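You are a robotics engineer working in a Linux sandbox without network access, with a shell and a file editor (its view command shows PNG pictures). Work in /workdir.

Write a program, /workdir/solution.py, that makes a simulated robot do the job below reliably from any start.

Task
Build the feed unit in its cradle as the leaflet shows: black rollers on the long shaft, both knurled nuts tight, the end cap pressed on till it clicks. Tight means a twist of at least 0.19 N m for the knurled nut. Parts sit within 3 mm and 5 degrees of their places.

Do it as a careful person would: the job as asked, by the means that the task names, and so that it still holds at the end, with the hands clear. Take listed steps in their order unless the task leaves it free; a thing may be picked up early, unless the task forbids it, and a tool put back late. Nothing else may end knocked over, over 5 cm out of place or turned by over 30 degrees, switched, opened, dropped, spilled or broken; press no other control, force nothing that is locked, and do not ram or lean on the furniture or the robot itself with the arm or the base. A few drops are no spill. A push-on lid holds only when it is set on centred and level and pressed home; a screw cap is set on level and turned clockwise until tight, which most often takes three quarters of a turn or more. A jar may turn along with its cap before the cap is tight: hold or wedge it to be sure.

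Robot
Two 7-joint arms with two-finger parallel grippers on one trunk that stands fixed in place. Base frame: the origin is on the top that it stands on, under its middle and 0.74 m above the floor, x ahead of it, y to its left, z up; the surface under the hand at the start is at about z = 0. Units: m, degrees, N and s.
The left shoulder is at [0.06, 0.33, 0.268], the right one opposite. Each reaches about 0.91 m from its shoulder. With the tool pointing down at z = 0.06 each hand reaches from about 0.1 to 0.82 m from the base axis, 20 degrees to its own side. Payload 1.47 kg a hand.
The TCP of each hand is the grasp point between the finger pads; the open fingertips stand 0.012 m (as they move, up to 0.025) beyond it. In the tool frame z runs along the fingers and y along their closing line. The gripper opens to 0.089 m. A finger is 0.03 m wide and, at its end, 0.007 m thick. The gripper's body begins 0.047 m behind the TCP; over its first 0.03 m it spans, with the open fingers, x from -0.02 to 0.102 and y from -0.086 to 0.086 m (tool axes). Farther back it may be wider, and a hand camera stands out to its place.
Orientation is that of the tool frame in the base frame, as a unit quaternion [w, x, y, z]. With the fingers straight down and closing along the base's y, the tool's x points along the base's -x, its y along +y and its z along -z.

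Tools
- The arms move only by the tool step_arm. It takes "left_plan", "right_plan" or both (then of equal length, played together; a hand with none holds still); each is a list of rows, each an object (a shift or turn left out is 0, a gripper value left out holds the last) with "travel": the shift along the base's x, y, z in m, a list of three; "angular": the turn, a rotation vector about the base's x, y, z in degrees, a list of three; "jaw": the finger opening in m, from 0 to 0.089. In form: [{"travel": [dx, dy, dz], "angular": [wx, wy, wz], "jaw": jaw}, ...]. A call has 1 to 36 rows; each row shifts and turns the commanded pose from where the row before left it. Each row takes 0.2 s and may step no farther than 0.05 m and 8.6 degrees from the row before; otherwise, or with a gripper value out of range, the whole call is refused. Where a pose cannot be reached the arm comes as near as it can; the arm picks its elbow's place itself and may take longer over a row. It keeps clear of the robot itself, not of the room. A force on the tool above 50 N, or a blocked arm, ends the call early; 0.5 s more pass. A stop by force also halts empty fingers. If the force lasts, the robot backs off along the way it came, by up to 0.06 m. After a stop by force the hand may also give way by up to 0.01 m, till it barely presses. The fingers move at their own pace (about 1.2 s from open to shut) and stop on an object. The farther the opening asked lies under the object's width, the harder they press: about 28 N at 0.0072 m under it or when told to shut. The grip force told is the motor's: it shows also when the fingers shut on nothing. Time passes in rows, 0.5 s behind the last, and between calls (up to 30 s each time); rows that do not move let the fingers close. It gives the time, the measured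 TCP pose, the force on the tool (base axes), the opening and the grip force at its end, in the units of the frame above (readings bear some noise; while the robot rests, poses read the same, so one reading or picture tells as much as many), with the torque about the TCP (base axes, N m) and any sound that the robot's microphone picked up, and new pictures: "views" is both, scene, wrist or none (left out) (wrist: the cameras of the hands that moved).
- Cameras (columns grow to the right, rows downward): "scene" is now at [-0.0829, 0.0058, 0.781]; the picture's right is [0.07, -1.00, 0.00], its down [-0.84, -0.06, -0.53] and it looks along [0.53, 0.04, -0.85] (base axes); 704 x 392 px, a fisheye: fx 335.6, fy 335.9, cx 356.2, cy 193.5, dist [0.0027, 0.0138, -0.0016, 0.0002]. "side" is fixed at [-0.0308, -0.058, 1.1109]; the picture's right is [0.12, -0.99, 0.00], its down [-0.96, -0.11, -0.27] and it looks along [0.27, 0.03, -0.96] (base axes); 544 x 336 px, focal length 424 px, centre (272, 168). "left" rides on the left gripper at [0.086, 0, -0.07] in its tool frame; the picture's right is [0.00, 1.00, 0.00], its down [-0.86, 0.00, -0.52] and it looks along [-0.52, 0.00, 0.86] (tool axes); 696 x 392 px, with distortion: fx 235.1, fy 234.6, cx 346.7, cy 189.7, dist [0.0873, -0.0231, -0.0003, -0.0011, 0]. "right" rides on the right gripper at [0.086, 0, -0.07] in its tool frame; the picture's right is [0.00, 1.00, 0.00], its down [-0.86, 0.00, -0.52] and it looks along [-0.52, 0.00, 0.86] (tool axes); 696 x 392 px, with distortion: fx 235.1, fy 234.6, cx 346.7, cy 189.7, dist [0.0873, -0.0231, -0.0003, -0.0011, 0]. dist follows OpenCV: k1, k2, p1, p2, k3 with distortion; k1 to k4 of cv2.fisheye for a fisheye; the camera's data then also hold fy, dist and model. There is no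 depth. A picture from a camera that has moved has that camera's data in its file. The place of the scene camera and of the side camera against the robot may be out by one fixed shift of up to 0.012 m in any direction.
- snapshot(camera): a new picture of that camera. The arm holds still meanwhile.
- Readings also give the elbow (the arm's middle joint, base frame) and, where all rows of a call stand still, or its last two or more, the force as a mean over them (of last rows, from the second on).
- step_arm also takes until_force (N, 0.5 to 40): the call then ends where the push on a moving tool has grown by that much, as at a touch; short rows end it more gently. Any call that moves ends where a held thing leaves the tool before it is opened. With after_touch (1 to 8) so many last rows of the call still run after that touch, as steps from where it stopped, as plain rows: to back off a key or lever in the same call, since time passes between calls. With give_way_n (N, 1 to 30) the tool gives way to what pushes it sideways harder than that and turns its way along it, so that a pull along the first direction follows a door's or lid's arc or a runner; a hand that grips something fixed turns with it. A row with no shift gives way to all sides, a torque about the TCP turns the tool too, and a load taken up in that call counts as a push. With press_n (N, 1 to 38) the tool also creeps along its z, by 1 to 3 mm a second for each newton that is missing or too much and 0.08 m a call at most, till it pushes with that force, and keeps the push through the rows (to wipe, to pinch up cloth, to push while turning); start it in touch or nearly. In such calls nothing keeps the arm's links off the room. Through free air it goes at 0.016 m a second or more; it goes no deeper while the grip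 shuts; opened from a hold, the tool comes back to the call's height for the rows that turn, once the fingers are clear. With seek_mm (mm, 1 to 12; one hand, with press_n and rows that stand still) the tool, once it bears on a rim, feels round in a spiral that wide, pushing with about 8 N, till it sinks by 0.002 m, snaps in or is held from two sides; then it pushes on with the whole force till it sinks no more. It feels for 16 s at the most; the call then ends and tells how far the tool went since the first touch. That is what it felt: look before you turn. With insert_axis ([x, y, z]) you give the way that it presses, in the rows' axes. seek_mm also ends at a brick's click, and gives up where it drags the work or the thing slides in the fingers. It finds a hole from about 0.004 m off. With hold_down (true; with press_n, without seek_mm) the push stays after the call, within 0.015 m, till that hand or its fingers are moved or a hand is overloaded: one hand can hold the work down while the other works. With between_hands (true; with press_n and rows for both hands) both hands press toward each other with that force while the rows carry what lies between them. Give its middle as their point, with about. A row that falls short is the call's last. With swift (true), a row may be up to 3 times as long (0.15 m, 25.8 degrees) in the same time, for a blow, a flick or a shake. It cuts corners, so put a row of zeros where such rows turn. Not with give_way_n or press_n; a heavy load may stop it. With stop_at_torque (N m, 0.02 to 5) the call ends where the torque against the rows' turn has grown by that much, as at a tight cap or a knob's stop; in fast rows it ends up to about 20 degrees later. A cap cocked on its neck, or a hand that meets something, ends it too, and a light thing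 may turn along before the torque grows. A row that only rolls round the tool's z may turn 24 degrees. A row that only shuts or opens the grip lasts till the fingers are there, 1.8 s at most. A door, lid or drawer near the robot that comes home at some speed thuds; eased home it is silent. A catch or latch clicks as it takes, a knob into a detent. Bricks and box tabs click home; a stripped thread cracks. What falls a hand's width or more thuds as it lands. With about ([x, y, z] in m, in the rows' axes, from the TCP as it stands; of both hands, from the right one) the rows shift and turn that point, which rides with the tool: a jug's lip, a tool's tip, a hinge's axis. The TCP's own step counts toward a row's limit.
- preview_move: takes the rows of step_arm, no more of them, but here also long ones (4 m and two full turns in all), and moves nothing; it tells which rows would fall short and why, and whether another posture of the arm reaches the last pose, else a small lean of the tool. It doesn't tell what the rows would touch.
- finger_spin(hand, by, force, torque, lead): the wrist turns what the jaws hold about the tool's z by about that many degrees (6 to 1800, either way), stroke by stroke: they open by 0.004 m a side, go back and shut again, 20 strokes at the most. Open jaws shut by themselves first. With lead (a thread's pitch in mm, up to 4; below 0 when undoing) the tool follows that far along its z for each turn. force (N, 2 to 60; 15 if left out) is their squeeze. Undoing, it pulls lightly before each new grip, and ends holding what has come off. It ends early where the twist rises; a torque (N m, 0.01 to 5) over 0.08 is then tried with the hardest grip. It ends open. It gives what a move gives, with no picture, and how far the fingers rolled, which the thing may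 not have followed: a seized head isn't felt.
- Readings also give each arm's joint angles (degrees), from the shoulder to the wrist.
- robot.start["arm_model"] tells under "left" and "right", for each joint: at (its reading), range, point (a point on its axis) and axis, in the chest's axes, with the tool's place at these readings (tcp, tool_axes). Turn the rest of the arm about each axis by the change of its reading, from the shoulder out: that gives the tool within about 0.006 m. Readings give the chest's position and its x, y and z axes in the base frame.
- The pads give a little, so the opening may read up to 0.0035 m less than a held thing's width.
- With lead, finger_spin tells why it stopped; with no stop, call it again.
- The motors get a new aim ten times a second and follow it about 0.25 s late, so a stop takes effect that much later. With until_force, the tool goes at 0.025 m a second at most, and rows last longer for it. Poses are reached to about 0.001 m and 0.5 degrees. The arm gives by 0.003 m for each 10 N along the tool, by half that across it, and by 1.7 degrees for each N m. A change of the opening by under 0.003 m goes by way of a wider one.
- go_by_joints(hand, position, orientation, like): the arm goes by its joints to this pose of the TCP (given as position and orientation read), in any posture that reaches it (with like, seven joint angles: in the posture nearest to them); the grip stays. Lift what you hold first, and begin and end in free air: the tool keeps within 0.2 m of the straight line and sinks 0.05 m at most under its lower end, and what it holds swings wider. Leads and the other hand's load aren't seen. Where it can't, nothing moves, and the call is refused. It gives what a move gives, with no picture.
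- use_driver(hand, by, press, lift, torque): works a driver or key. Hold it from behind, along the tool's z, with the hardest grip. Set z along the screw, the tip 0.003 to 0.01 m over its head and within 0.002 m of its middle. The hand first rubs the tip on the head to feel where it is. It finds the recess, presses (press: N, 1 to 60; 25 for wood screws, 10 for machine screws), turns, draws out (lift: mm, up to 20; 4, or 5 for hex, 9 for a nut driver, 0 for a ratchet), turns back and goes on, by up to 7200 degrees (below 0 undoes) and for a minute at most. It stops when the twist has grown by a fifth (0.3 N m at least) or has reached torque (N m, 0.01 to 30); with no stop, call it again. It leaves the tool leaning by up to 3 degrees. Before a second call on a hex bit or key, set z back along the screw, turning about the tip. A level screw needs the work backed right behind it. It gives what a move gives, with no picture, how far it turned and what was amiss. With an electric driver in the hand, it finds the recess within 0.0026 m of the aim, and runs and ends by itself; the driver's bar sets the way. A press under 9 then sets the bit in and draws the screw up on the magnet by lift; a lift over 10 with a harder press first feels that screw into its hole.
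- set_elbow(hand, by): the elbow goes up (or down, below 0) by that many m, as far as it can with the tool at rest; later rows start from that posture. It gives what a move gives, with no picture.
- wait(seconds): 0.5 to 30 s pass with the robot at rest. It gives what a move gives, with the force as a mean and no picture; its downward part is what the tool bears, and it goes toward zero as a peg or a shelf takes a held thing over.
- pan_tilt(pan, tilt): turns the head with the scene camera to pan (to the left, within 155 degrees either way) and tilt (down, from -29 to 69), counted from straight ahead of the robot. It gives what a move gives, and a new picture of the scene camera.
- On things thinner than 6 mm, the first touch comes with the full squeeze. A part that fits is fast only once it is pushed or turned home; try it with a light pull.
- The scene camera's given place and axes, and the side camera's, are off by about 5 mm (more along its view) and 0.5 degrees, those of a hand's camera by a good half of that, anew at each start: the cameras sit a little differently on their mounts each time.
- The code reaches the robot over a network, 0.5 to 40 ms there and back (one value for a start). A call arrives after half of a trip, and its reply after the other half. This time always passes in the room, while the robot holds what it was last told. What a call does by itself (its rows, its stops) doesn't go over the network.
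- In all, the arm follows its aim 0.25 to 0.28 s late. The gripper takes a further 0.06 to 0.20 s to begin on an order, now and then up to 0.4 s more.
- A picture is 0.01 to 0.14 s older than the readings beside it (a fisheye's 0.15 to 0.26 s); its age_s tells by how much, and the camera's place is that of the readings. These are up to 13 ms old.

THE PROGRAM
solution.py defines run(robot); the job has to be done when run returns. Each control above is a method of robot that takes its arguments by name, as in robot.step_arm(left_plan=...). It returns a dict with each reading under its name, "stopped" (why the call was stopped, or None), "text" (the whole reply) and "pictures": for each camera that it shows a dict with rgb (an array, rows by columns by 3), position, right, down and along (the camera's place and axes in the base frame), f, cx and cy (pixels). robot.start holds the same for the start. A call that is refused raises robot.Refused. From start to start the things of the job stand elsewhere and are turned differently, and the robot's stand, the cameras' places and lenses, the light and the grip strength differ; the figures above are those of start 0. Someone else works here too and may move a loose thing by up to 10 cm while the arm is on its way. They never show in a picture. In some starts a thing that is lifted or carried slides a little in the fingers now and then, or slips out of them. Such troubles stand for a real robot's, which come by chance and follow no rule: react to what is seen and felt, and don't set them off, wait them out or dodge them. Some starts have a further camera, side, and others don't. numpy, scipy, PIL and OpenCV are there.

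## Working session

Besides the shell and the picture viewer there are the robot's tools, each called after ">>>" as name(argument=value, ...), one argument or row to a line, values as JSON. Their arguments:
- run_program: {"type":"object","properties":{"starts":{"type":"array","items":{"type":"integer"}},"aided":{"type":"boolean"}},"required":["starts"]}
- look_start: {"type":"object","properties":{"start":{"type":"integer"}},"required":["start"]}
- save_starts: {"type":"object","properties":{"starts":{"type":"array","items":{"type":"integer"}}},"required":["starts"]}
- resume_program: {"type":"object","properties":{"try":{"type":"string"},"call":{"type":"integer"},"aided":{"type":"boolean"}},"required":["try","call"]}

Start 0 reads:
clock: 0.0
left_position: [0.3888, 0.0474, 0.3195]
left_orientation: [0.0, 0.0, 1.0, 0.0]
left_wrist_force: [-0.4, -0.1, -0.9]
left_moment: [0.02, 0.0, -0.02]
left_gripper_width: 0.0887
left_gripper_force: 0.1
left_joint angles: [32.5, -9.0, 7.5, 111.6, 1.2, 77.4, -140.4]
left_elbow: [0.0607, 0.3209, 0.566]
right_position: [0.2688, -0.6717, 0.2781]
right_orientation: [0.0, 0.0, 1.0, 0.0]
right_wrist_force: [-0.1, 0.3, 0.0]
right_moment: [0.02, 0.03, 0.01]
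right_gripper_width: 0.0888
right_gripper_force: 0.0
right_joint angles: [-81.2, -15.9, 20.2, 124.0, 5.7, 71.1, 116.5]
right_elbow: [0.0721, -0.2927, 0.5603]
chest position: [0.0, -0.0, 0.2681]
chest axes: [[1.0, 0.0, 0.0], [0.0, 1.0, 0.0], [0.0, 0.0, 1.0]]
head pan, tilt: [4.3, 57.8]
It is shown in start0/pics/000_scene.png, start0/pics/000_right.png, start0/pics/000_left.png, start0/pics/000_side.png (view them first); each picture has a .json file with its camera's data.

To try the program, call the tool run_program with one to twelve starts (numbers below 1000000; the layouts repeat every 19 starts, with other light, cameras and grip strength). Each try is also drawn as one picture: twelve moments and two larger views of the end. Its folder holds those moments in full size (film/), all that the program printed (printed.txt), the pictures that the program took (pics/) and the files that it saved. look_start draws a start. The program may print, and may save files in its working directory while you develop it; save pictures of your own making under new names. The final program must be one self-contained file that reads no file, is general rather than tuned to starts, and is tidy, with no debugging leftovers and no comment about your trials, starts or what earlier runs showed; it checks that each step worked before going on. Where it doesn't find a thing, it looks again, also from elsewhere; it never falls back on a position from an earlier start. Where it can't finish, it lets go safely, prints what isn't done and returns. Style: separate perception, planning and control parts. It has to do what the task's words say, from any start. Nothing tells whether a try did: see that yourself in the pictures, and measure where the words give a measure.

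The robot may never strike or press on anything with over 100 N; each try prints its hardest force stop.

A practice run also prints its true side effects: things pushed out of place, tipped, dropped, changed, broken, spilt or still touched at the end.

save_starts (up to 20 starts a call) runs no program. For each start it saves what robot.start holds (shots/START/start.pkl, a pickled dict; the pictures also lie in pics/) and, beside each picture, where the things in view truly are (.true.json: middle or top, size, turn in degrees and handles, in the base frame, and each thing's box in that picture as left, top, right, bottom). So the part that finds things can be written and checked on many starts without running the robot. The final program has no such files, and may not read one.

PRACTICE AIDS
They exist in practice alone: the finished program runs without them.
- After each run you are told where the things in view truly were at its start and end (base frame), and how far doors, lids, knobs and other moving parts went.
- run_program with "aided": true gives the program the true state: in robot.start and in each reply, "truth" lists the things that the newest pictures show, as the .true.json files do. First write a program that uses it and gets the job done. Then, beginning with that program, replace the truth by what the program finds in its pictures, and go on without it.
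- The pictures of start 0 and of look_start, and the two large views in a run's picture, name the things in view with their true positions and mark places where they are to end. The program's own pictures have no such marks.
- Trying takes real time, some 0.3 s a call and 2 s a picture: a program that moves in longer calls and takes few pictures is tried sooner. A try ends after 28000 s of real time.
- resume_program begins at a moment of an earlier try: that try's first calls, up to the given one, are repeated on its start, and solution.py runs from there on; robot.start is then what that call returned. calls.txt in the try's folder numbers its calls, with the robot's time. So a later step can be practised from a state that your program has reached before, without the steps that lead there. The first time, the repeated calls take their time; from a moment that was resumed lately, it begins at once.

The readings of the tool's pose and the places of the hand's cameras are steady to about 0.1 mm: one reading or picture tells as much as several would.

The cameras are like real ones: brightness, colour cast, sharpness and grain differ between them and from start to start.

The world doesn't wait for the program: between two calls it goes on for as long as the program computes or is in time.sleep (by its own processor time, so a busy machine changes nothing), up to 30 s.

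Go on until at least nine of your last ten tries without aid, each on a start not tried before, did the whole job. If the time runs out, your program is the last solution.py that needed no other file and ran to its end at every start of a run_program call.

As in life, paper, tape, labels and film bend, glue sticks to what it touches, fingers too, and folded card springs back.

```bash
cd /workdir; ls -laR . | head -60; for f in start0/pics/*.json; do echo $f; cat $f; echo; done; nproc; free -g; python3 -c "import cv2, scipy, numpy; print(cv2.__version__, scipy.__version__, numpy.__version__)"
```

```text
.:
total 16
drwxr-xr-x  4 agent agent 4096 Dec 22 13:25 .
drwxr-xr-x 22 root  root  4096 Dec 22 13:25 ..
drwxr-xr-x  2 agent agent 4096 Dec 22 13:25 pics
drwxr-xr-x  3 agent agent 4096 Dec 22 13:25 start0

./pics:
total 8
drwxr-xr-x 2 agent agent 4096 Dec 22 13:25 .
drwxr-xr-x 4 agent agent 4096 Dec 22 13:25 ..

./start0:
total 12
drwxr-xr-x 3 agent agent 4096 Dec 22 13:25 .
drwxr-xr-x 4 agent agent 4096 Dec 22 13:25 ..
drwxr-xr-x 2 agent agent 4096 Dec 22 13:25 pics

./start0/pics:
total 1332
drwxr-xr-x 2 agent agent   4096 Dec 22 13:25 .
drwxr-xr-x 3 agent agent   4096 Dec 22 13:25 ..
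-rw-r--r-- 1 agent agent    276 Jan  1  1970 000_left.json
-rw-r--r-- 1 agent agent 352853 Jan  1  1970 000_left.png
-rw-r--r-- 1 agent agent    275 Jan  1  1970 000_right.json
-rw-r--r-- 1 agent agent 349673 Jan  1  1970 000_right.png
-rw-r--r-- 1 agent agent    273 Jan  1  1970 000_scene.json
-rw-r--r-- 1 agent agent 361479 Jan  1  1970 000_scene.png
-rw-r--r-- 1 agent agent    199 Jan  1  1970 000_side.json
-rw-r--r-- 1 agent agent 265635 Jan  1  1970 000_side.png
start0/pics/000_left.json
{"position": [0.3026, 0.0477, 0.3894], "right": [-0.0016, 1.0, -0.0013], "down": [0.8557, 0.002, 0.5174], "along": [0.5174, -0.0003, -0.8557], "f": 235.1, "cx": 346.7, "cy": 189.7, "fy": 234.6, "dist": [0.0873, -0.0231, -0.0003, -0.0011, 0], "model": "radial", "age_s": 0.027}
start0/pics/000_right.json
{"position": [0.1822, -0.6717, 0.3484], "right": [-0.0012, 1.0, -0.001], "down": [0.8559, 0.0015, 0.517], "along": [0.517, -0.0002, -0.8559], "f": 235.1, "cx": 346.7, "cy": 189.7, "fy": 234.6, "dist": [0.0873, -0.0231, -0.0003, -0.0011, 0], "model": "radial", "age_s": 0.048}
start0/pics/000_scene.json
{"position": [-0.0829, 0.0058, 0.781], "right": [0.0747, -0.9972, 0.0], "down": [-0.844, -0.0632, -0.5326], "along": [0.5312, 0.0398, -0.8463], "f": 335.6, "cx": 356.2, "cy": 193.5, "fy": 335.9, "dist": [0.0027, 0.0138, -0.0016, 0.0002], "model": "fisheye", "age_s": 0.176}
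start0/pics/000_side.json
{"position": [-0.0308, -0.058, 1.1109], "right": [0.1188, -0.9929, 0.0], "down": [-0.9564, -0.1144, -0.2685], "along": [0.2666, 0.0319, -0.9633], "f": 423.7, "cx": 272.0, "cy": 168.0, "age_s": 0.045}
2
               total        used        free      shared  buff/cache   available
Mem:               3           0           3           0           0           3
Swap:              0           0           0
4.12.0 1.16.1 2.3.5
```

View /workdir/start0/pics/000_scene.png

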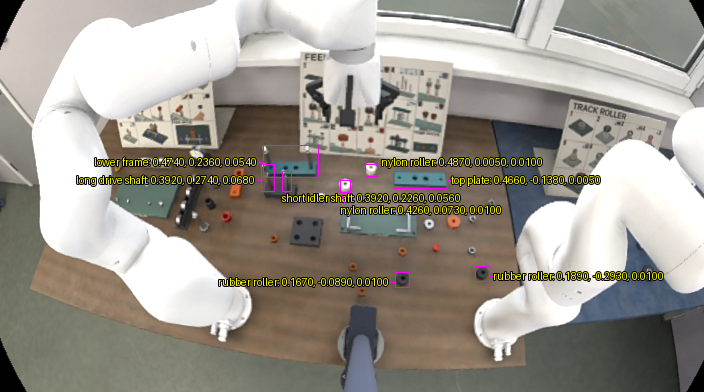

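View /workdir/start0/pics/000_right.png

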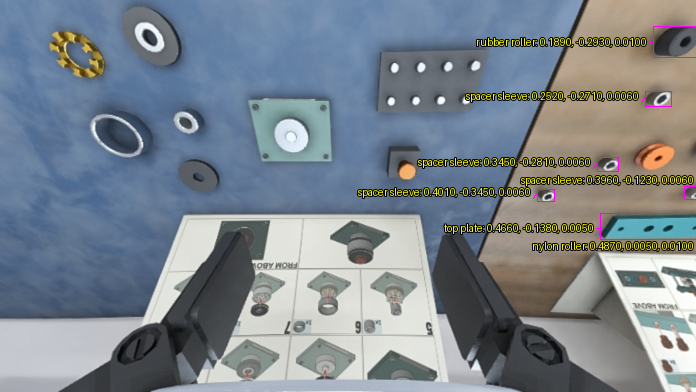

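View /workdir/start0/pics/000_left.png

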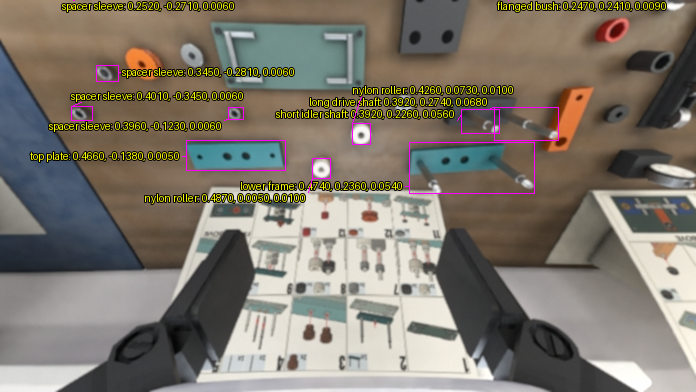

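View /workdir/start0/pics/000_side.png

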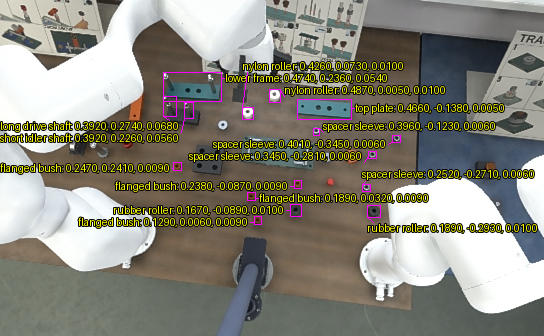

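>>> save_starts(
  starts=[0,1,2,3,4,5,6,7,8,9,10,11,12,13,14,15,16,17,18],
)

```text
shots/0: start.pkl, pics/000_scene.true.json, pics/000_right.true.json, pics/000_left.true.json, pics/000_side.true.json
shots/1: start.pkl, pics/000_scene.true.json, pics/000_right.true.json, pics/000_left.true.json, pics/000_side.true.json
shots/2: start.pkl, pics/000_scene.true.json, pics/000_right.true.json, pics/000_left.true.json, pics/000_side.true.json
shots/3: start.pkl, pics/000_scene.true.json, pics/000_right.true.json, pics/000_left.true.json, pics/000_side.true.json
shots/4: start.pkl, pics/000_scene.true.json, pics/000_right.true.json, pics/000_left.true.json, pics/000_side.true.json
shots/5: start.pkl, pics/000_scene.true.json, pics/000_right.true.json, pics/000_left.true.json, pics/000_side.true.json
shots/6: start.pkl, pics/000_scene.true.json, pics/000_right.true.json, pics/000_left.true.json, pics/000_side.true.json
shots/7: start.pkl, pics/000_scene.true.json, pics/000_right.true.json, pics/000_left.true.json, pics/000_side.true.json
shots/8: start.pkl, pics/000_scene.true.json, pics/000_right.true.json, pics/000_left.true.json, pics/000_side.true.json
shots/9: start.pkl, pics/000_scene.true.json, pics/000_right.true.json, pics/000_left.true.json, pics/000_side.true.json
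shots/10: start.pkl, pics/000_scene.true.json, pics/000_right.true.json, pics/000_left.true.json, pics/000_side.true.json
shots/11: start.pkl, pics/000_scene.true.json, pics/000_right.true.json, pics/000_left.true.json, pics/000_side.true.json
shots/12: start.pkl, pics/000_scene.true.json, pics/000_right.true.json, pics/000_left.true.json, pics/000_side.true.json
shots/13: start.pkl, pics/000_scene.true.json, pics/000_right.true.json, pics/000_left.true.json, pics/000_side.true.json
shots/14: start.pkl, pics/000_scene.true.json, pics/000_right.true.json, pics/000_left.true.json, pics/000_side.true.json
shots/15: start.pkl, pics/000_scene.true.json, pics/000_right.true.json, pics/000_left.true.json, pics/000_side.true.json
shots/16: start.pkl, pics/000_scene.true.json, pics/000_right.true.json, pics/000_left.true.json, pics/000_side.true.json
shots/17: start.pkl, pics/000_scene.true.json, pics/000_right.true.json, pics/000_left.true.json, pics/000_side.true.json
shots/18: start.pkl, pics/000_scene.true.json, pics/000_right.true.json, pics/000_left.true.json, pics/000_side.true.json
```

```bash
cd /workdir; ls -R shots/0; cat shots/0/pics/000_scene.true.json; echo; python3 -c "
import pickle
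d=pickle.load(open('shots/0/start.pkl','rb'))
for k,v in d.items():
    if k=='pictures':
        for c,p in v.items(): print(c,{a:(b if a!='rgb' else b.shape) for a,b in p.items()})
    else: print(k,v)
"
```

```text
shots/0:
pics
start.pkl

shots/0/pics:
000_left.json
000_left.png
000_left.true.json
000_right.json
000_right.png
000_right.true.json
000_scene.json
000_scene.png
000_scene.true.json
000_side.json
000_side.png
000_side.true.json
{"time_s": 0.0, "things": [{"name": "lower frame", "centre": [0.474, 0.236, 0.054], "size": [0.15, 0.044, 0.108], "yaw": -87.0, "tilt": 0, "foot_top_z": [0.0, 0.108], "box": [263, 145, 318, 177]}, {"name": "top plate", "centre": [0.466, -0.138, 0.005], "size": [0.15, 0.044, 0.01], "yaw": -88.0, "tilt": 0, "foot_top_z": [0.0, 0.01], "box": [393, 171, 447, 188]}, {"name": "flanged bush", "centre": [0.247, 0.241, 0.009], "size": [0.02, 0.02, 0.018], "yaw": 103.0, "tilt": 0, "foot_top_z": [0.0, 0.018]}, {"name": "flanged bush", "centre": [0.129, 0.006, 0.009], "size": [0.02, 0.02, 0.018], "yaw": -19.0, "tilt": 0, "foot_top_z": [0.0, 0.018]}, {"name": "flanged bush", "centre": [0.189, 0.032, 0.009], "size": [0.02, 0.02, 0.018], "yaw": 157.0, "tilt": 0, "foot_top_z": [0.0, 0.018]}, {"name": "flanged bush", "centre": [0.238, -0.087, 0.009], "size": [0.02, 0.02, 0.018], "yaw": 41.0, "tilt": 0, "foot_top_z": [0.0, 0.018]}, {"name": "long drive shaft", "centre": [0.392, 0.274, 0.068], "size": [0.01, 0.01, 0.126], "yaw": -90.0, "tilt": 0, "foot_top_z": [0.005, 0.132], "box": [261, 164, 274, 191]}, {"name": "short idler shaft", "centre": [0.392, 0.226, 0.056], "size": [0.01, 0.01, 0.102], "yaw": -90.0, "tilt": 0, "foot_top_z": [0.005, 0.107], "box": [282, 171, 291, 191]}, {"name": "spacer sleeve", "centre": [0.252, -0.271, 0.006], "size": [0.017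, 0.017, 0.012], "yaw": -40.0, "tilt": 0, "foot_top_z": [0.0, 0.012]}, {"name": "rubber roller", "centre": [0.167, -0.089, 0.01], "size": [0.03, 0.03, 0.02], "yaw": -126.0, "tilt": 0, "foot_top_z": [0.0, 0.02], "box": [395, 272, 409, 287]}, {"name": "spacer sleeve", "centre": [0.396, -0.123, 0.006], "size": [0.017, 0.017, 0.012], "yaw": -153.0, "tilt": 0, "foot_top_z": [0.0, 0.012]}, {"name": "rubber roller", "centre": [0.189, -0.293, 0.01], "size": [0.03, 0.03, 0.02], "yaw": -40.0, "tilt": 0, "foot_top_z": [0.0, 0.02], "box": [475, 266, 489, 281]}, {"name": "spacer sleeve", "centre": [0.345, -0.281, 0.006], "size": [0.017, 0.017, 0.012], "yaw": -91.0, "tilt": 0, "foot_top_z": [0.0, 0.012]}, {"name": "nylon roller", "centre": [0.426, 0.073, 0.01], "size": [0.03, 0.03, 0.02], "yaw": -117.0, "tilt": 0, "foot_top_z": [0.0, 0.02], "box": [340, 180, 350, 192]}, {"name": "spacer sleeve", "centre": [0.401, -0.345, 0.006], "size": [0.017, 0.017, 0.012], "yaw": -88.0, "tilt": 0, "foot_top_z": [0.0, 0.012]}, {"name": "nylon roller", "centre": [0.487, 0.005, 0.01], "size": [0.03, 0.03, 0.02], "yaw": -79.0, "tilt": 0, "foot_top_z": [0.0, 0.02], "box": [365, 164, 377, 176]}]}
stopped None
text clock: 0.0
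left_position: [0.3888, 0.0474, 0.3195]
left_orientation: [0.0, 0.0, 1.0, 0.0]
left_wrist_force: [-0.4, -0.1, -0.9]
left_moment: [0.02, 0.0, -0.02]
left_gripper_width: 0.0887
left_gripper_force: 0.1
left_joint angles: [32.5, -9.0, 7.5, 111.6, 1.2, 77.4, -140.4]
left_elbow: [0.0607, 0.3209, 0.566]
right_position: [0.2688, -0.6717, 0.2781]
right_orientation: [0.0, 0.0, 1.0, 0.0]
right_wrist_force: [-0.1, 0.3, 0.0]
right_moment: [0.02, 0.03, 0.01]
right_gripper_width: 0.0888
right_gripper_force: 0.0
right_joint angles: [-81.2, -15.9, 20.2, 124.0, 5.7, 71.1, 116.5]
right_elbow: [0.0721, -0.2927, 0.5603]
chest position: [0.0, -0.0, 0.2681]
chest axes: [[1.0, 0.0, 0.0], [0.0, 1.0, 0.0], [0.0, 0.0, 1.0]]
head pan, tilt: [4.3, 57.8]
clock 0.0
left_position [0.3888, 0.0474, 0.3195]
left_orientation [0.0, 0.0, 1.0, 0.0]
left_wrist_force [-0.4, -0.1, -0.9]
left_moment [0.02, 0.0, -0.02]
left_gripper_width 0.0887
left_gripper_force 0.1
left_joint angles [32.5, -9.0, 7.5, 111.6, 1.2, 77.4, -140.4]
left_elbow [0.0607, 0.3209, 0.566]
right_position [0.2688, -0.6717, 0.2781]
right_orientation [0.0, 0.0, 1.0, 0.0]
right_wrist_force [-0.1, 0.3, 0.0]
right_moment [0.02, 0.03, 0.01]
right_gripper_width 0.0888
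right_gripper_force 0.0
right_joint angles [-81.2, -15.9, 20.2, 124.0, 5.7, 71.1, 116.5]
right_elbow [0.0721, -0.2927, 0.5603]
chest position [0.0, -0.0, 0.2681]
chest axes [[1.0, 0.0, 0.0], [0.0, 1.0, 0.0], [0.0, 0.0, 1.0]]
head pan, tilt [4.3, 57.8]
scene {'position': array([-0.0829,  0.0058,  0.781 ]), 'right': array([ 0.0747, -0.9972,  0.    ]), 'down': array([-0.844 , -0.0632, -0.5326]), 'along': array([ 0.5312,  0.0398, -0.8463]), 'f': 335.6, 'cx': 356.2, 'cy': 193.5, 'fy': 335.9, 'dist': array([ 0.0027,  0.0138, -0.0016,  0.0002]), 'model': 'fisheye', 'age_s': 0.176, 'rgb': (392, 704, 3)}
right {'position': array([ 0.1822, -0.6717,  0.3484]), 'right': array([-0.0012,  1.    , -0.001 ]), 'down': array([0.8559, 0.0015, 0.517 ]), 'along': array([ 5.170e-01, -2.000e-04, -8.559e-01]), 'f': 235.1, 'cx': 346.7, 'cy': 189.7, 'fy': 234.6, 'dist': array([ 0.0873, -0.0231, -0.0003, -0.0011,  0.    ]), 'model': 'radial', 'age_s': 0.048, 'rgb': (392, 696, 3)}
left {'position': array([0.3026, 0.0477, 0.3894]), 'right': array([-0.0016,  1.    , -0.0013]), 'down': array([0.8557, 0.002 , 0.5174]), 'along': array([ 5.174e-01, -3.000e-04, -8.557e-01]), 'f': 235.1, 'cx': 346.7, 'cy': 189.7, 'fy': 234.6, 'dist': array([ 0.0873, -0.0231, -0.0003, -0.0011,  0.    ]), 'model': 'radial', 'age_s': 0.027, 'rgb': (392, 696, 3)}
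side {'position': array([-0.0308, -0.058 ,  1.1109]), 'right': array([ 0.1188, -0.9929,  0.    ]), 'down': array([-0.9564, -0.1144, -0.2685]), 'along': array([ 0.2666,  0.0319, -0.9633]), 'f': 423.7, 'cx': 272.0, 'cy': 168.0, 'age_s': 0.045, 'rgb': (336, 544, 3)}
arm_model {'left': {'at': [32.49, -9.04, 7.52, 111.57, 1.21, 77.39, -140.35], 'range': [[-175.0, 175.0], [-116.0, 118.0], [-175.0, 175.0], [-3.0, 181.0], [-175.0, 175.0], [-95.0, 178.0], [-175.0, 175.0]], 'point': [[0.06, 0.33, 0.0], [0.06, 0.33, 0.0], [0.0212, 0.3547, 0.2894], [0.0608, 0.3213, 0.2976], [0.3302, 0.096, 0.2985], [0.3302, 0.096, 0.2985], [0.3887, 0.0475, 0.2015]], 'axis': [[0.0, 0.0, -1.0], [0.5371, 0.8435, 0.0], [0.1326, -0.0844, -0.9876], [0.6415, 0.7669, 0.0206], [-0.7514, 0.6227, 0.2182], [0.6381, 0.77, -0.0001], [0.0, 0.0001, 1.0]], 'slides': [False, False, False, False, False, False, False], 'tcp': [0.3887, 0.0475, 0.0517], 'tool_axes': [[-1.0, 0.0, 0.0], [0.0, 1.0, -0.0001], [0.0, -0.0001, -1.0]]}, 'right': {'at': [-81.17, -15.91, 20.19, 123.99, 5.72, 71.09, 116.45], 'range': [[-175.0, 175.0], [-116.0, 118.0], [-175.0, 175.0], [-3.0, 181.0], [-175.0, 175.0], [-95.0, 178.0], [-175.0, 175.0]], 'point': [[0.06, -0.33, 0.0], [0.06, -0.33, 0.0], [0.0477, -0.2506, 0.2818], [0.0729, -0.2947, 0.2953], [0.2352, -0.6037, 0.2572], [0.2352, -0.6037, 0.2572], [0.269, -0.6717, 0.1601]], 'axis': [[0.0, 0.0, 1.0], [0.9881, 0.1536, 0.0], [-0.0421, 0.2708, 0.9617], [0.8764, 0.4722, -0.0946], [0.4213, -0.8469, -0.3244], [0.8953, 0.4454, -0.0003], [-0.0004, 0.0002, -1.0]], 'slides': [False, False, False, False, False, False, False], 'tcp': [0.269, -0.6717, 0.0103], 'tool_axes': [[-1.0, 0.0, 0.0004], [0.0, 1.0, 0.0002], [-0.0004, 0.0002, -1.0]]}}
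```

```bash
cd /workdir; python3 -c "
import json,glob,pickle
for s in range(19):
    th={}
    for f in glob.glob(f'shots/{s}/pics/*.true.json'):
        for t in json.load(open(f))['things']:
            th[(t['name'],tuple(t['centre']))]=t
    d=pickle.load(open(f'shots/{s}/start.pkl','rb'))
    print('==',s,len(th),d['left_position'],d['right_position'],d['head pan, tilt'],list(d['pictures']))
    if s<3:
      for k in sorted(th): print('   ',{a:b for a,b in th[k].items() if a!='box'})
"
python3 -c "
from PIL import Image
for k in range(3):
    W=Image.new('RGB',(704*2,392*3))
    for i in range(6):
        W.paste(Image.open(f'/workdir/shots/{k*6+i}/pics/000_scene.png'),(i%2*704,i//2*392))
    W.save(f'/tmp/sc{k}.png')
"
```

```text
== 0 16 [0.3888, 0.0474, 0.3195] [0.2688, -0.6717, 0.2781] [4.3, 57.8] ['scene', 'right', 'left', 'side']
    {'name': 'flanged bush', 'centre': [0.129, 0.006, 0.009], 'size': [0.02, 0.02, 0.018], 'yaw': -19.0, 'tilt': 0, 'foot_top_z': [0.0, 0.018]}
    {'name': 'flanged bush', 'centre': [0.189, 0.032, 0.009], 'size': [0.02, 0.02, 0.018], 'yaw': 157.0, 'tilt': 0, 'foot_top_z': [0.0, 0.018]}
    {'name': 'flanged bush', 'centre': [0.238, -0.087, 0.009], 'size': [0.02, 0.02, 0.018], 'yaw': 41.0, 'tilt': 0, 'foot_top_z': [0.0, 0.018]}
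    {'name': 'flanged bush', 'centre': [0.247, 0.241, 0.009], 'size': [0.02, 0.02, 0.018], 'yaw': 103.0, 'tilt': 0, 'foot_top_z': [0.0, 0.018]}
    {'name': 'long drive shaft', 'centre': [0.392, 0.274, 0.068], 'size': [0.01, 0.01, 0.126], 'yaw': -90.0, 'tilt': 0, 'foot_top_z': [0.005, 0.132]}
    {'name': 'lower frame', 'centre': [0.474, 0.236, 0.054], 'size': [0.15, 0.044, 0.108], 'yaw': -87.0, 'tilt': 0, 'foot_top_z': [0.0, 0.108]}
    {'name': 'nylon roller', 'centre': [0.426, 0.073, 0.01], 'size': [0.03, 0.03, 0.02], 'yaw': -117.0, 'tilt': 0, 'foot_top_z': [0.0, 0.02]}
    {'name': 'nylon roller', 'centre': [0.487, 0.005, 0.01], 'size': [0.03, 0.03, 0.02], 'yaw': -79.0, 'tilt': 0, 'foot_top_z': [0.0, 0.02]}
    {'name': 'rubber roller', 'centre': [0.167, -0.089, 0.01], 'size': [0.03, 0.03, 0.02], 'yaw': -126.0, 'tilt': 0, 'foot_top_z': [0.0, 0.02]}
    {'name': 'rubber roller', 'centre': [0.189, -0.293, 0.01], 'size': [0.03, 0.03, 0.02], 'yaw': -40.0, 'tilt': 0, 'foot_top_z': [0.0, 0.02]}
    {'name': 'short idler shaft', 'centre': [0.392, 0.226, 0.056], 'size': [0.01, 0.01, 0.102], 'yaw': -90.0, 'tilt': 0, 'foot_top_z': [0.005, 0.107]}
    {'name': 'spacer sleeve', 'centre': [0.252, -0.271, 0.006], 'size': [0.017, 0.017, 0.012], 'yaw': -40.0, 'tilt': 0, 'foot_top_z': [0.0, 0.012]}
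    {'name': 'spacer sleeve', 'centre': [0.345, -0.281, 0.006], 'size': [0.017, 0.017, 0.012], 'yaw': -91.0, 'tilt': 0, 'foot_top_z': [0.0, 0.012]}
    {'name': 'spacer sleeve', 'centre': [0.396, -0.123, 0.006], 'size': [0.017, 0.017, 0.012], 'yaw': -153.0, 'tilt': 0, 'foot_top_z': [0.0, 0.012]}
    {'name': 'spacer sleeve', 'centre': [0.401, -0.345, 0.006], 'size': [0.017, 0.017, 0.012], 'yaw': -88.0, 'tilt': 0, 'foot_top_z': [0.0, 0.012]}
    {'name': 'top plate', 'centre': [0.466, -0.138, 0.005], 'size': [0.15, 0.044, 0.01], 'yaw': -88.0, 'tilt': 0, 'foot_top_z': [0.0, 0.01]}
== 1 16 [0.4473, 0.1189, 0.2562] [0.4229, -0.2709, 0.2836] [-9.7, 68.8] ['scene', 'right', 'left', 'side']
    {'name': 'belt pulley', 'centre': [0.204, -0.128, 0.007], 'size': [0.036, 0.036, 0.014], 'yaw': -4.0, 'tilt': 0, 'foot_top_z': [0.0, 0.014]}
    {'name': 'flanged bush', 'centre': [0.064, 0.087, 0.009], 'size': [0.02, 0.02, 0.018], 'yaw': 61.0, 'tilt': 0, 'foot_top_z': [0.0, 0.018]}
    {'name': 'flanged bush', 'centre': [0.211, 0.17, 0.009], 'size': [0.02, 0.02, 0.018], 'yaw': 57.0, 'tilt': 0, 'foot_top_z': [0.0, 0.018]}
    {'name': 'flanged bush', 'centre': [0.214, 0.304, 0.009], 'size': [0.02, 0.02, 0.018], 'yaw': 59.0, 'tilt': 0, 'foot_top_z': [0.0, 0.018]}
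    {'name': 'flanged bush', 'centre': [0.429, 0.173, 0.009], 'size': [0.02, 0.02, 0.018], 'yaw': 161.0, 'tilt': 0, 'foot_top_z': [0.0, 0.018]}
    {'name': 'knurled nut', 'centre': [0.101, 0.148, 0.007], 'size': [0.026, 0.026, 0.014], 'yaw': 37.0, 'tilt': 0, 'foot_top_z': [0.0, 0.014]}
    {'name': 'long drive shaft', 'centre': [0.392, 0.274, 0.068], 'size': [0.01, 0.01, 0.126], 'yaw': -90.0, 'tilt': 0, 'foot_top_z': [0.005, 0.132]}
    {'name': 'lower frame', 'centre': [0.44, 0.033, 0.054], 'size': [0.15, 0.044, 0.108], 'yaw': 92.0, 'tilt': 0, 'foot_top_z': [0.0, 0.108]}
    {'name': 'nylon roller', 'centre': [0.273, -0.305, 0.01], 'size': [0.03, 0.03, 0.02], 'yaw': 80.0, 'tilt': 0, 'foot_top_z': [0.0, 0.02]}
    {'name': 'nylon roller', 'centre': [0.452, -0.12, 0.01], 'size': [0.03, 0.03, 0.02], 'yaw': -43.0, 'tilt': 0, 'foot_top_z': [0.0, 0.02]}
    {'name': 'rubber roller', 'centre': [0.246, -0.191, 0.01], 'size': [0.03, 0.03, 0.02], 'yaw': 85.0, 'tilt': 0, 'foot_top_z': [0.0, 0.02]}
    {'name': 'rubber roller', 'centre': [0.56, -0.311, 0.01], 'size': [0.03, 0.03, 0.02], 'yaw': -14.0, 'tilt': 0, 'foot_top_z': [0.0, 0.02]}
    {'name': 'short idler shaft', 'centre': [0.392, 0.226, 0.056], 'size': [0.01, 0.01, 0.102], 'yaw': -90.0, 'tilt': 0, 'foot_top_z': [0.005, 0.107]}
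    {'name': 'spacer sleeve', 'centre': [0.183, -0.257, 0.006], 'size': [0.017, 0.017, 0.012], 'yaw': -62.0, 'tilt': 0, 'foot_top_z': [0.0, 0.012]}
    {'name': 'spacer sleeve', 'centre': [0.259, -0.135, 0.006], 'size': [0.017, 0.017, 0.012], 'yaw': 136.0, 'tilt': 0, 'foot_top_z': [0.0, 0.012]}
    {'name': 'top plate', 'centre': [0.386, -0.282, 0.005], 'size': [0.15, 0.044, 0.01], 'yaw': 80.0, 'tilt': 0, 'foot_top_z': [0.0, 0.01]}
== 2 16 [0.4563, 0.0775, 0.2725] [0.3842, -0.2582, 0.3096] [18.6, 59.5] ['scene', 'right', 'left', 'side']
    {'name': 'flanged bush', 'centre': [0.181, 0.087, 0.009], 'size': [0.02, 0.02, 0.018], 'yaw': 83.0, 'tilt': 0, 'foot_top_z': [0.0, 0.018]}
    {'name': 'flanged bush', 'centre': [0.246, 0.068, 0.009], 'size': [0.02, 0.02, 0.018], 'yaw': 102.0, 'tilt': 0, 'foot_top_z': [0.0, 0.018]}
    {'name': 'flanged bush', 'centre': [0.422, 0.014, 0.009], 'size': [0.02, 0.02, 0.018], 'yaw': 56.0, 'tilt': 0, 'foot_top_z': [0.0, 0.018]}
    {'name': 'flanged bush', 'centre': [0.583, 0.234, 0.009], 'size': [0.02, 0.02, 0.018], 'yaw': 147.0, 'tilt': 0, 'foot_top_z': [0.0, 0.018]}
    {'name': 'long drive shaft', 'centre': [0.392, 0.274, 0.068], 'size': [0.01, 0.01, 0.126], 'yaw': -90.0, 'tilt': 0, 'foot_top_z': [0.005, 0.132]}
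    {'name': 'lower frame', 'centre': [0.482, 0.076, 0.054], 'size': [0.15, 0.044, 0.108], 'yaw': -96.0, 'tilt': 0, 'foot_top_z': [0.0, 0.108]}
    {'name': 'nylon roller', 'centre': [0.349, -0.164, 0.01], 'size': [0.03, 0.03, 0.02], 'yaw': 146.0, 'tilt': 0, 'foot_top_z': [0.0, 0.02]}
    {'name': 'nylon roller', 'centre': [0.392, -0.055, 0.01], 'size': [0.03, 0.03, 0.02], 'yaw': -141.0, 'tilt': 0, 'foot_top_z': [0.0, 0.02]}
    {'name': 'rubber roller', 'centre': [0.231, -0.048, 0.01], 'size': [0.03, 0.03, 0.02], 'yaw': 179.0, 'tilt': 0, 'foot_top_z': [0.0, 0.02]}
    {'name': 'rubber roller', 'centre': [0.383, 0.089, 0.01], 'size': [0.03, 0.03, 0.02], 'yaw': 157.0, 'tilt': 0, 'foot_top_z': [0.0, 0.02]}
    {'name': 'short idler shaft', 'centre': [0.392, 0.226, 0.056], 'size': [0.01, 0.01, 0.102], 'yaw': -90.0, 'tilt': 0, 'foot_top_z': [0.005, 0.107]}
    {'name': 'spacer sleeve', 'centre': [0.22, 0.006, 0.006], 'size': [0.017, 0.017, 0.012], 'yaw': -92.0, 'tilt': 0, 'foot_top_z': [0.0, 0.012]}
    {'name': 'spacer sleeve', 'centre': [0.327, -0.257, 0.006], 'size': [0.017, 0.017, 0.012], 'yaw': 88.0, 'tilt': 0, 'foot_top_z': [0.0, 0.012]}
    {'name': 'spacer sleeve', 'centre': [0.344, -0.342, 0.006], 'size': [0.017, 0.017, 0.012], 'yaw': -26.0, 'tilt': 0, 'foot_top_z': [0.0, 0.012]}
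    {'name': 'spacer sleeve', 'centre': [0.475, -0.249, 0.006], 'size': [0.017, 0.017, 0.012], 'yaw': -95.0, 'tilt': 0, 'foot_top_z': [0.0, 0.012]}
    {'name': 'top plate', 'centre': [0.48, -0.122, 0.005], 'size': [0.15, 0.044, 0.01], 'yaw': -109.0, 'tilt': 0, 'foot_top_z': [0.0, 0.01]}
== 3 16 [0.4599, -0.0523, 0.2175] [0.0681, -0.7304, 0.3131] [-38.9, 68.8] ['scene', 'right', 'left', 'side']
== 4 16 [0.3856, 0.0685, 0.3298] [0.4146, -0.2998, 0.2874] [0.7, 65.6] ['scene', 'right', 'left', 'side']
== 5 16 [0.4545, -0.0872, 0.2855] [0.0683, -0.7303, 0.2672] [-24.5, 58.3] ['scene', 'right', 'left', 'side']
== 6 16 [0.4875, -0.0615, 0.2177] [0.3554, -0.5284, 0.3477] [1.0, 68.8] ['scene', 'right', 'left', 'side']
== 7 16 [0.4611, 0.0408, 0.253] [0.4067, -0.495, 0.2991] [-9.2, 68.8] ['scene', 'right', 'left', 'side']
== 8 16 [0.4752, 0.1326, 0.2378] [0.4165, -0.2019, 0.2723] [13.4, 68.8] ['scene', 'right', 'left', 'side']
== 9 16 [0.3867, -0.0615, 0.3338] [0.3922, -0.4787, 0.3476] [-32.9, 68.8] ['scene', 'right', 'left', 'side']
== 10 16 [0.3898, 0.0375, 0.2832] [0.3938, -0.243, 0.3358] [-8.6, 68.8] ['scene', 'right', 'left', 'side']
== 11 16 [0.5256, 0.096, 0.2799] [0.4577, -0.3551, 0.2413] [-20.5, 45.1] ['scene', 'right', 'left', 'side']
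== 12 16 [0.3741, 0.1157, 0.2977] [0.4499, -0.2879, 0.2387] [-27.2, 68.8] ['scene', 'right', 'left', 'side']
== 13 16 [0.4297, 0.1722, 0.3067] [0.4332, -0.1631, 0.2995] [26.7, 68.8] ['scene', 'right', 'left', 'side']
== 14 16 [0.3835, 0.0796, 0.3094] [0.4665, -0.33, 0.2565] [-5.4, 53.7] ['scene', 'right', 'left', 'side']
== 15 16 [0.3746, 0.1143, 0.3144] [0.4238, -0.186, 0.3011] [12.2, 47.3] ['scene', 'right', 'left', 'side']
== 16 16 [0.3889, 0.0459, 0.3312] [0.3746, -0.325, 0.3063] [4.2, 43.4] ['scene', 'right', 'left', 'side']
== 17 16 [0.4309, 0.1689, 0.2644] [0.4283, -0.281, 0.2491] [13.5, 65.8] ['scene', 'right', 'left', 'side']
== 18 16 [0.3856, -0.0682, 0.3461] [0.4378, -0.498, 0.2705] [-21.7, 42.9] ['scene', 'right', 'left', 'side']
```

View /tmp/sc0.png

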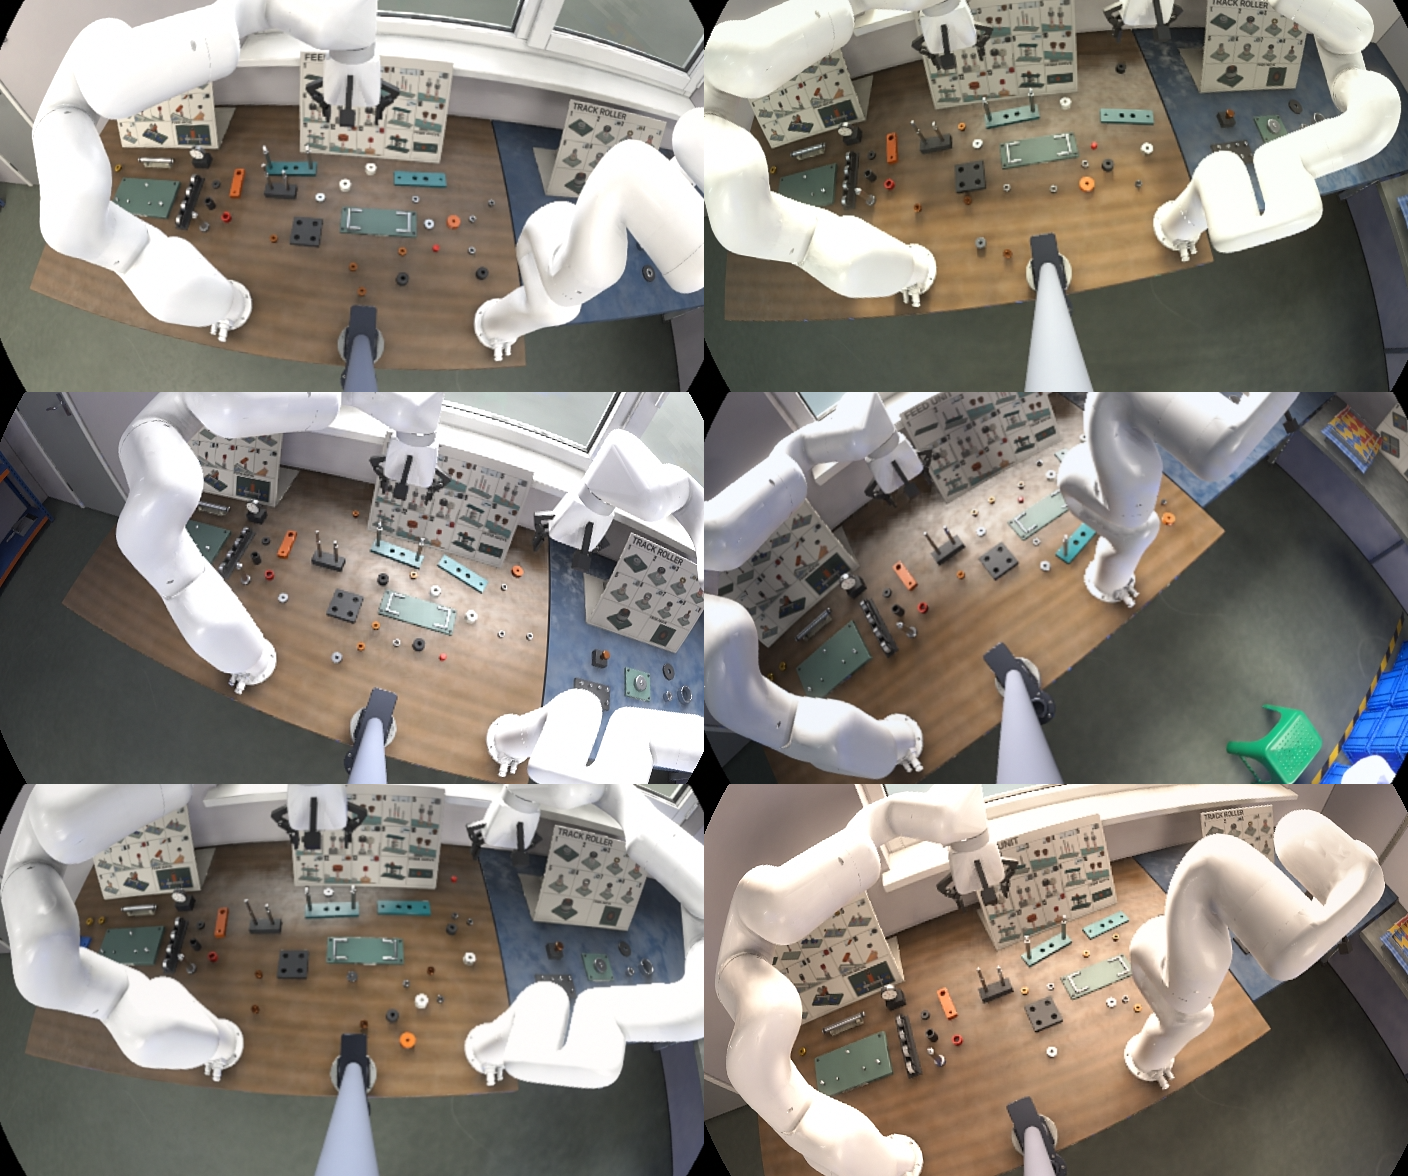

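```bash
mkdir -p /workdir/dev; cd /workdir; cat > dev/cam.py <<'E'
import numpy as np, cv2, json, pickle
from PIL import Image
class Cam:
    def __init__(s,p):
        s.pos=np.array(p['position'],float)
        R=np.array([p['right'],p['down'],p['along']],float).T
        u,_,vt=np.linalg.svd(R); s.R=u@vt
        s.K=np.array([[p['f'],0,p['cx']],[0,p.get('fy',p['f']),p['cy']],[0,0,1.]])
        s.model=p.get('model'); s.dist=np.array(p.get('dist',[0,0,0,0,0]),float)
        s.rgb=p.get('rgb')
    def project(s,P):
        P=np.asarray(P,float); sh=P.shape[:-1]
        Q=(P.reshape(-1,3)-s.pos)@s.R
        x=Q[:,0]/Q[:,2]; y=Q[:,1]/Q[:,2]; d=s.dist
        if s.model=='fisheye':
            r=np.hypot(x,y)+1e-12; t=np.arctan(r); k=t*(1+d[0]*t**2+d[1]*t**4+d[2]*t**6+d[3]*t**8)/r
            u,v=x*k,y*k
        else:
            r2=x*x+y*y; k=1+d[0]*r2+d[1]*r2**2+d[4]*r2**3
            u=x*k+2*d[2]*x*y+d[3]*(r2+2*x*x); v=y*k+d[2]*(r2+2*y*y)+2*d[3]*x*y
        return np.stack([u*s.K[0,0]+s.K[0,2],v*s.K[1,1]+s.K[1,2]],-1).reshape(sh+(2,))
    def ray(s,uv):
        uv=np.asarray(uv,float).reshape(-1,1,2)
        n=(cv2.fisheye.undistortPoints(uv,s.K,s.dist) if s.model=='fisheye' else cv2.undistortPointsIter(uv,s.K,s.dist,None,None,(3,50,1e-8))).reshape(-1,2)
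        return np.c_[n,np.ones(len(n))]@s.R.T
    def plane(s,uv,z):
        r=s.ray(uv); return s.pos+r*((z-s.pos[2])/r[:,2])[:,None]
def load(f):
    p=json.load(open(f.replace('.png','.json'))); p['rgb']=np.array(Image.open(f).convert('RGB')); return Cam(p)
def tri(cams,uvs):
    A=np.zeros((3,3));b=np.zeros(3)
    for c,uv in zip(cams,uvs):
        r=c.ray(uv)[0]; r/=np.linalg.norm(r); M=np.eye(3)-np.outer(r,r); A+=M; b+=M@c.pos
    return np.linalg.solve(A,b)
E
cd dev; python3 -c "
from cam import *
np.set_printoptions(precision=4,suppress=True)
c=load('../shots/0/pics/000_scene.png'); l=load('../shots/0/pics/000_left.png'); s=load('../shots/0/pics/000_side.png')
print(c.plane([[300,153],[442,162],[341,209],[416,210],[416,236],[341,233],[306,231]],0))
print(c.ray([[300,52],[452,64]]))
print(l.plane([[210,193],[437,193],[211,22],[365,25],[366,88],[222,88]],0))
import glob
for name in ['lower frame','top plate','long drive shaft','short idler shaft','belt pulley','knurled nut']:
  print(name)
  for st in range(19):
    th={}
    for f in glob.glob(f'../shots/{st}/pics/*.true.json'):
        for t in json.load(open(f))['things']:
            if t['name']==name: th[tuple(t['centre'])]=t['yaw']
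    print('  ',st,th)
names=set()
for f in glob.glob(f'../shots/*/pics/*.true.json'):
    for t in json.load(open(f))['things']: names.add((t['name'],tuple(t['size'])))
print(names)
"
```

```text
[[ 0.5386  0.2226  0.    ]
 [ 0.5377 -0.2059  0.    ]
 [ 0.3554  0.0794  0.    ]
 [ 0.3669 -0.1222  0.    ]
 [ 0.2895 -0.1213  0.    ]
 [ 0.2847  0.0726  0.    ]
 [ 0.2829  0.1639  0.    ]]
[[ 0.8993  0.2476 -0.6055]
 [ 0.9066 -0.2421 -0.624 ]]
[[ 0.5461 -0.2123  0.    ]
 [ 0.5451  0.2218  0.    ]
 [ 0.2827 -0.1294  0.    ]
 [ 0.2824  0.0716  0.    ]
 [ 0.3576  0.0766  0.    ]
 [ 0.3607 -0.1387  0.    ]]
lower frame
   0 {(0.474, 0.236, 0.054): -87.0}
   1 {(0.44, 0.033, 0.054): 92.0}
   2 {(0.482, 0.076, 0.054): -96.0}
   3 {(0.193, -0.342, 0.054): -78.0}
   4 {(0.449, 0.068, 0.054): -87.0}
   5 {(0.464, -0.231, 0.054): -79.0}
   6 {(0.119, -0.098, 0.054): 161.0}
   7 {(0.459, -0.071, 0.054): -112.0}
   8 {(0.475, 0.106, 0.054): -78.0}
   9 {(0.443, -0.09, 0.054): -112.0}
   10 {(0.439, 0.146, 0.054): -22.0}
   11 {(0.456, 0.225, 0.054): -101.0}
   12 {(0.425, 0.155, 0.054): -76.0}
   13 {(0.462, 0.078, 0.054): -78.0}
   14 {(0.475, 0.194, 0.054): 101.0}
   15 {(0.412, 0.154, 0.054): -108.0}
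   16 {(0.395, -0.029, 0.054): -98.0}
   17 {(0.472, 0.07, 0.054): -91.0}
   18 {(0.475, -0.009, 0.054): -94.0}
top plate
   0 {(0.466, -0.138, 0.005): -88.0}
   1 {(0.386, -0.282, 0.005): 80.0}
   2 {(0.48, -0.122, 0.005): -109.0}
   3 {(0.399, -0.496, 0.005): 173.0}
   4 {(0.463, -0.134, 0.005): -89.0}
   5 {(0.475, -0.435, 0.005): -84.0}
   6 {(0.425, -0.313, 0.005): -116.0}
   7 {(0.221, -0.331, 0.005): -50.0}
   8 {(0.463, -0.075, 0.005): -90.0}
   9 {(0.437, -0.286, 0.005): 6.0}
   10 {(0.477, -0.132, 0.005): -100.0}
   11 {(0.455, -0.048, 0.005): 96.0}
   12 {(0.421, -0.072, 0.005): 95.0}
   13 {(0.46, -0.114, 0.005): 71.0}
   14 {(0.374, -0.153, 0.005): 31.0}
   15 {(0.402, -0.324, 0.005): -91.0}
   16 {(0.47, -0.095, 0.005): -95.0}
   17 {(0.451, -0.112, 0.005): -92.0}
   18 {(0.468, -0.231, 0.005): -80.0}
long drive shaft
   0 {(0.392, 0.274, 0.068): -90.0}
   1 {(0.392, 0.274, 0.068): -90.0}
   2 {(0.392, 0.274, 0.068): -90.0}
   3 {(0.392, -0.026, 0.068): -90.0}
   4 {(0.392, 0.274, 0.068): -90.0}
   5 {(0.392, -0.026, 0.068): -90.0}
   6 {(0.392, 0.174, 0.068): -90.0}
   7 {(0.392, 0.174, 0.068): -90.0}
   8 {(0.392, 0.274, 0.068): -90.0}
   9 {(0.392, 0.074, 0.068): -90.0}
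   10 {(0.392, 0.274, 0.068): -90.0}
   11 {(0.392, 0.274, 0.068): -90.0}
   12 {(0.342, 0.224, 0.068): -90.0}
   13 {(0.392, 0.274, 0.068): -90.0}
   14 {(0.392, 0.274, 0.068): -90.0}
   15 {(0.342, 0.224, 0.068): -90.0}
   16 {(0.392, 0.274, 0.068): -90.0}
   17 {(0.392, 0.274, 0.068): -90.0}
   18 {(0.392, 0.174, 0.068): -90.0}
short idler shaft
   0 {(0.392, 0.226, 0.056): -90.0}
   1 {(0.392, 0.226, 0.056): -90.0}
   2 {(0.392, 0.226, 0.056): -90.0}
   3 {(0.392, -0.074, 0.056): -90.0}
   4 {(0.392, 0.226, 0.056): -90.0}
   5 {(0.392, -0.074, 0.056): -90.0}
   6 {(0.392, 0.126, 0.056): -90.0}
   7 {(0.392, 0.126, 0.056): -90.0}
   8 {(0.392, 0.226, 0.056): -90.0}
   9 {(0.392, 0.026, 0.056): -90.0}
   10 {(0.392, 0.226, 0.056): -90.0}
   11 {(0.392, 0.226, 0.056): -90.0}
   12 {(0.342, 0.176, 0.056): -90.0}
   13 {(0.392, 0.226, 0.056): -90.0}
   14 {(0.392, 0.226, 0.056): -90.0}
   15 {(0.342, 0.176, 0.056): -90.0}
   16 {(0.392, 0.226, 0.056): -90.0}
   17 {(0.392, 0.226, 0.056): -90.0}
   18 {(0.392, 0.126, 0.056): -90.0}
belt pulley
   0 {}
   1 {(0.204, -0.128, 0.007): -4.0}
   2 {}
   3 {}
   4 {}
   5 {}
   6 {}
   7 {}
   8 {}
   9 {(0.154, -0.546, 0.007): 113.0}
   10 {}
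   11 {}
   12 {}
   13 {(0.114, -0.016, 0.007): -143.0}
   14 {}
   15 {}
   16 {}
   17 {}
   18 {(0.375, -0.309, 0.007): 82.0}
knurled nut
   0 {}
   1 {(0.101, 0.148, 0.007): 37.0}
   2 {}
   3 {}
   4 {}
   5 {}
   6 {}
   7 {}
   8 {}
   9 {(0.159, 0.122, 0.007): -44.0}
   10 {}
   11 {}
   12 {}
   13 {(0.355, 0.118, 0.007): 85.0}
   14 {}
   15 {}
   16 {}
   17 {}
   18 {}
{('lower frame', (0.15, 0.044, 0.108)), ('long drive shaft', (0.01, 0.01, 0.126)), ('spacer sleeve', (0.017, 0.017, 0.012)), ('rubber roller', (0.03, 0.03, 0.02)), ('flanged bush', (0.02, 0.02, 0.018)), ('knurled nut', (0.026, 0.026, 0.014)), ('nylon roller', (0.03, 0.03, 0.02)), ('top plate', (0.15, 0.044, 0.01)), ('belt pulley', (0.036, 0.036, 0.014)), ('short idler shaft', (0.01, 0.01, 0.102))}
```

```bash
cd /workdir; cat > dev/base0.py <<'E'
import numpy as np, json, pickle
from scipy.spatial.transform import Rotation as Rot
DOWN=Rot.from_quat([0,1,0,0])
def ori(yaw=0,pitch=0):
    return Rot.from_euler('z',yaw,degrees=True)*Rot.from_euler('y',-pitch,degrees=True)*DOWN
class Arm:
    def __init__(s,robot,h):
        s.r=robot; s.h=h; s.last=robot.start; s.sync()
    def sync(s):
        s.p=np.array(s.last[s.h+'_position']); q=s.last[s.h+'_orientation']; s.R=Rot.from_quat([*q[1:],q[0]])
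    def move(s,p=None,R=None,jaw=None,step=0.04,hold=0,**kw):
        p=s.p if p is None else np.array(p,float); R=s.R if R is None else R
        d=p-s.p; w=(R*s.R.inv()).as_rotvec(degrees=True)
        n=int(max(1,np.ceil(np.linalg.norm(d)/step),np.ceil(np.linalg.norm(w)/8)))
        rows=[{'travel':(d/n).tolist(),'angular':(w/n).tolist()} for i in range(n)]+[{'travel':[0,0,0]} for i in range(hold)]
        if jaw is not None: rows[0]['jaw']=jaw
        for i in range(0,len(rows),36):
            s.last=s.r.step_arm(**{s.h+'_plan':rows[i:i+36]},**kw)
        s.p=p; s.R=R
        e=np.array(s.last[s.h+'_position'])-p
        print(s.h,'to',np.round(p,4),'err',np.round(e*1000,1),s.last['stopped'],s.last[s.h+'_joint angles'],s.last[s.h+'_wrist_force'],s.last[s.h+'_gripper_width'],s.last['clock'])
        if s.last['stopped']: s.sync()
        return s.last
E
cat dev/base0.py > solution.py; cat >> solution.py <<'E'
def run(robot):
    L=Arm(robot,'left'); 
    print(json.dumps(robot.start.get('truth')))
    L.move([0.36,0.05,0.30],ori(0,35))
    print(L.last['text'])
    for x,z in ((0.54,0.27),(0.51,0.17)):
        for y in (0.14,0.0,-0.14):
            L.move([x,y,z],ori(0,35),hold=2)
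            r=robot.snapshot(camera='left')
    print(r['text'])
    L.move([0.4,-0.14,0.25],ori(0,0))
    for p in ([0.33,-0.03,0.10],[0.29,0.16,0.10],[0.3,-0.2,0.1],[0.2,-0.1,0.1]):
        L.move(p,hold=2)
        r=robot.snapshot(camera='left')
        print(json.dumps(r.get('truth')))
E
```

```text
(no output)
```

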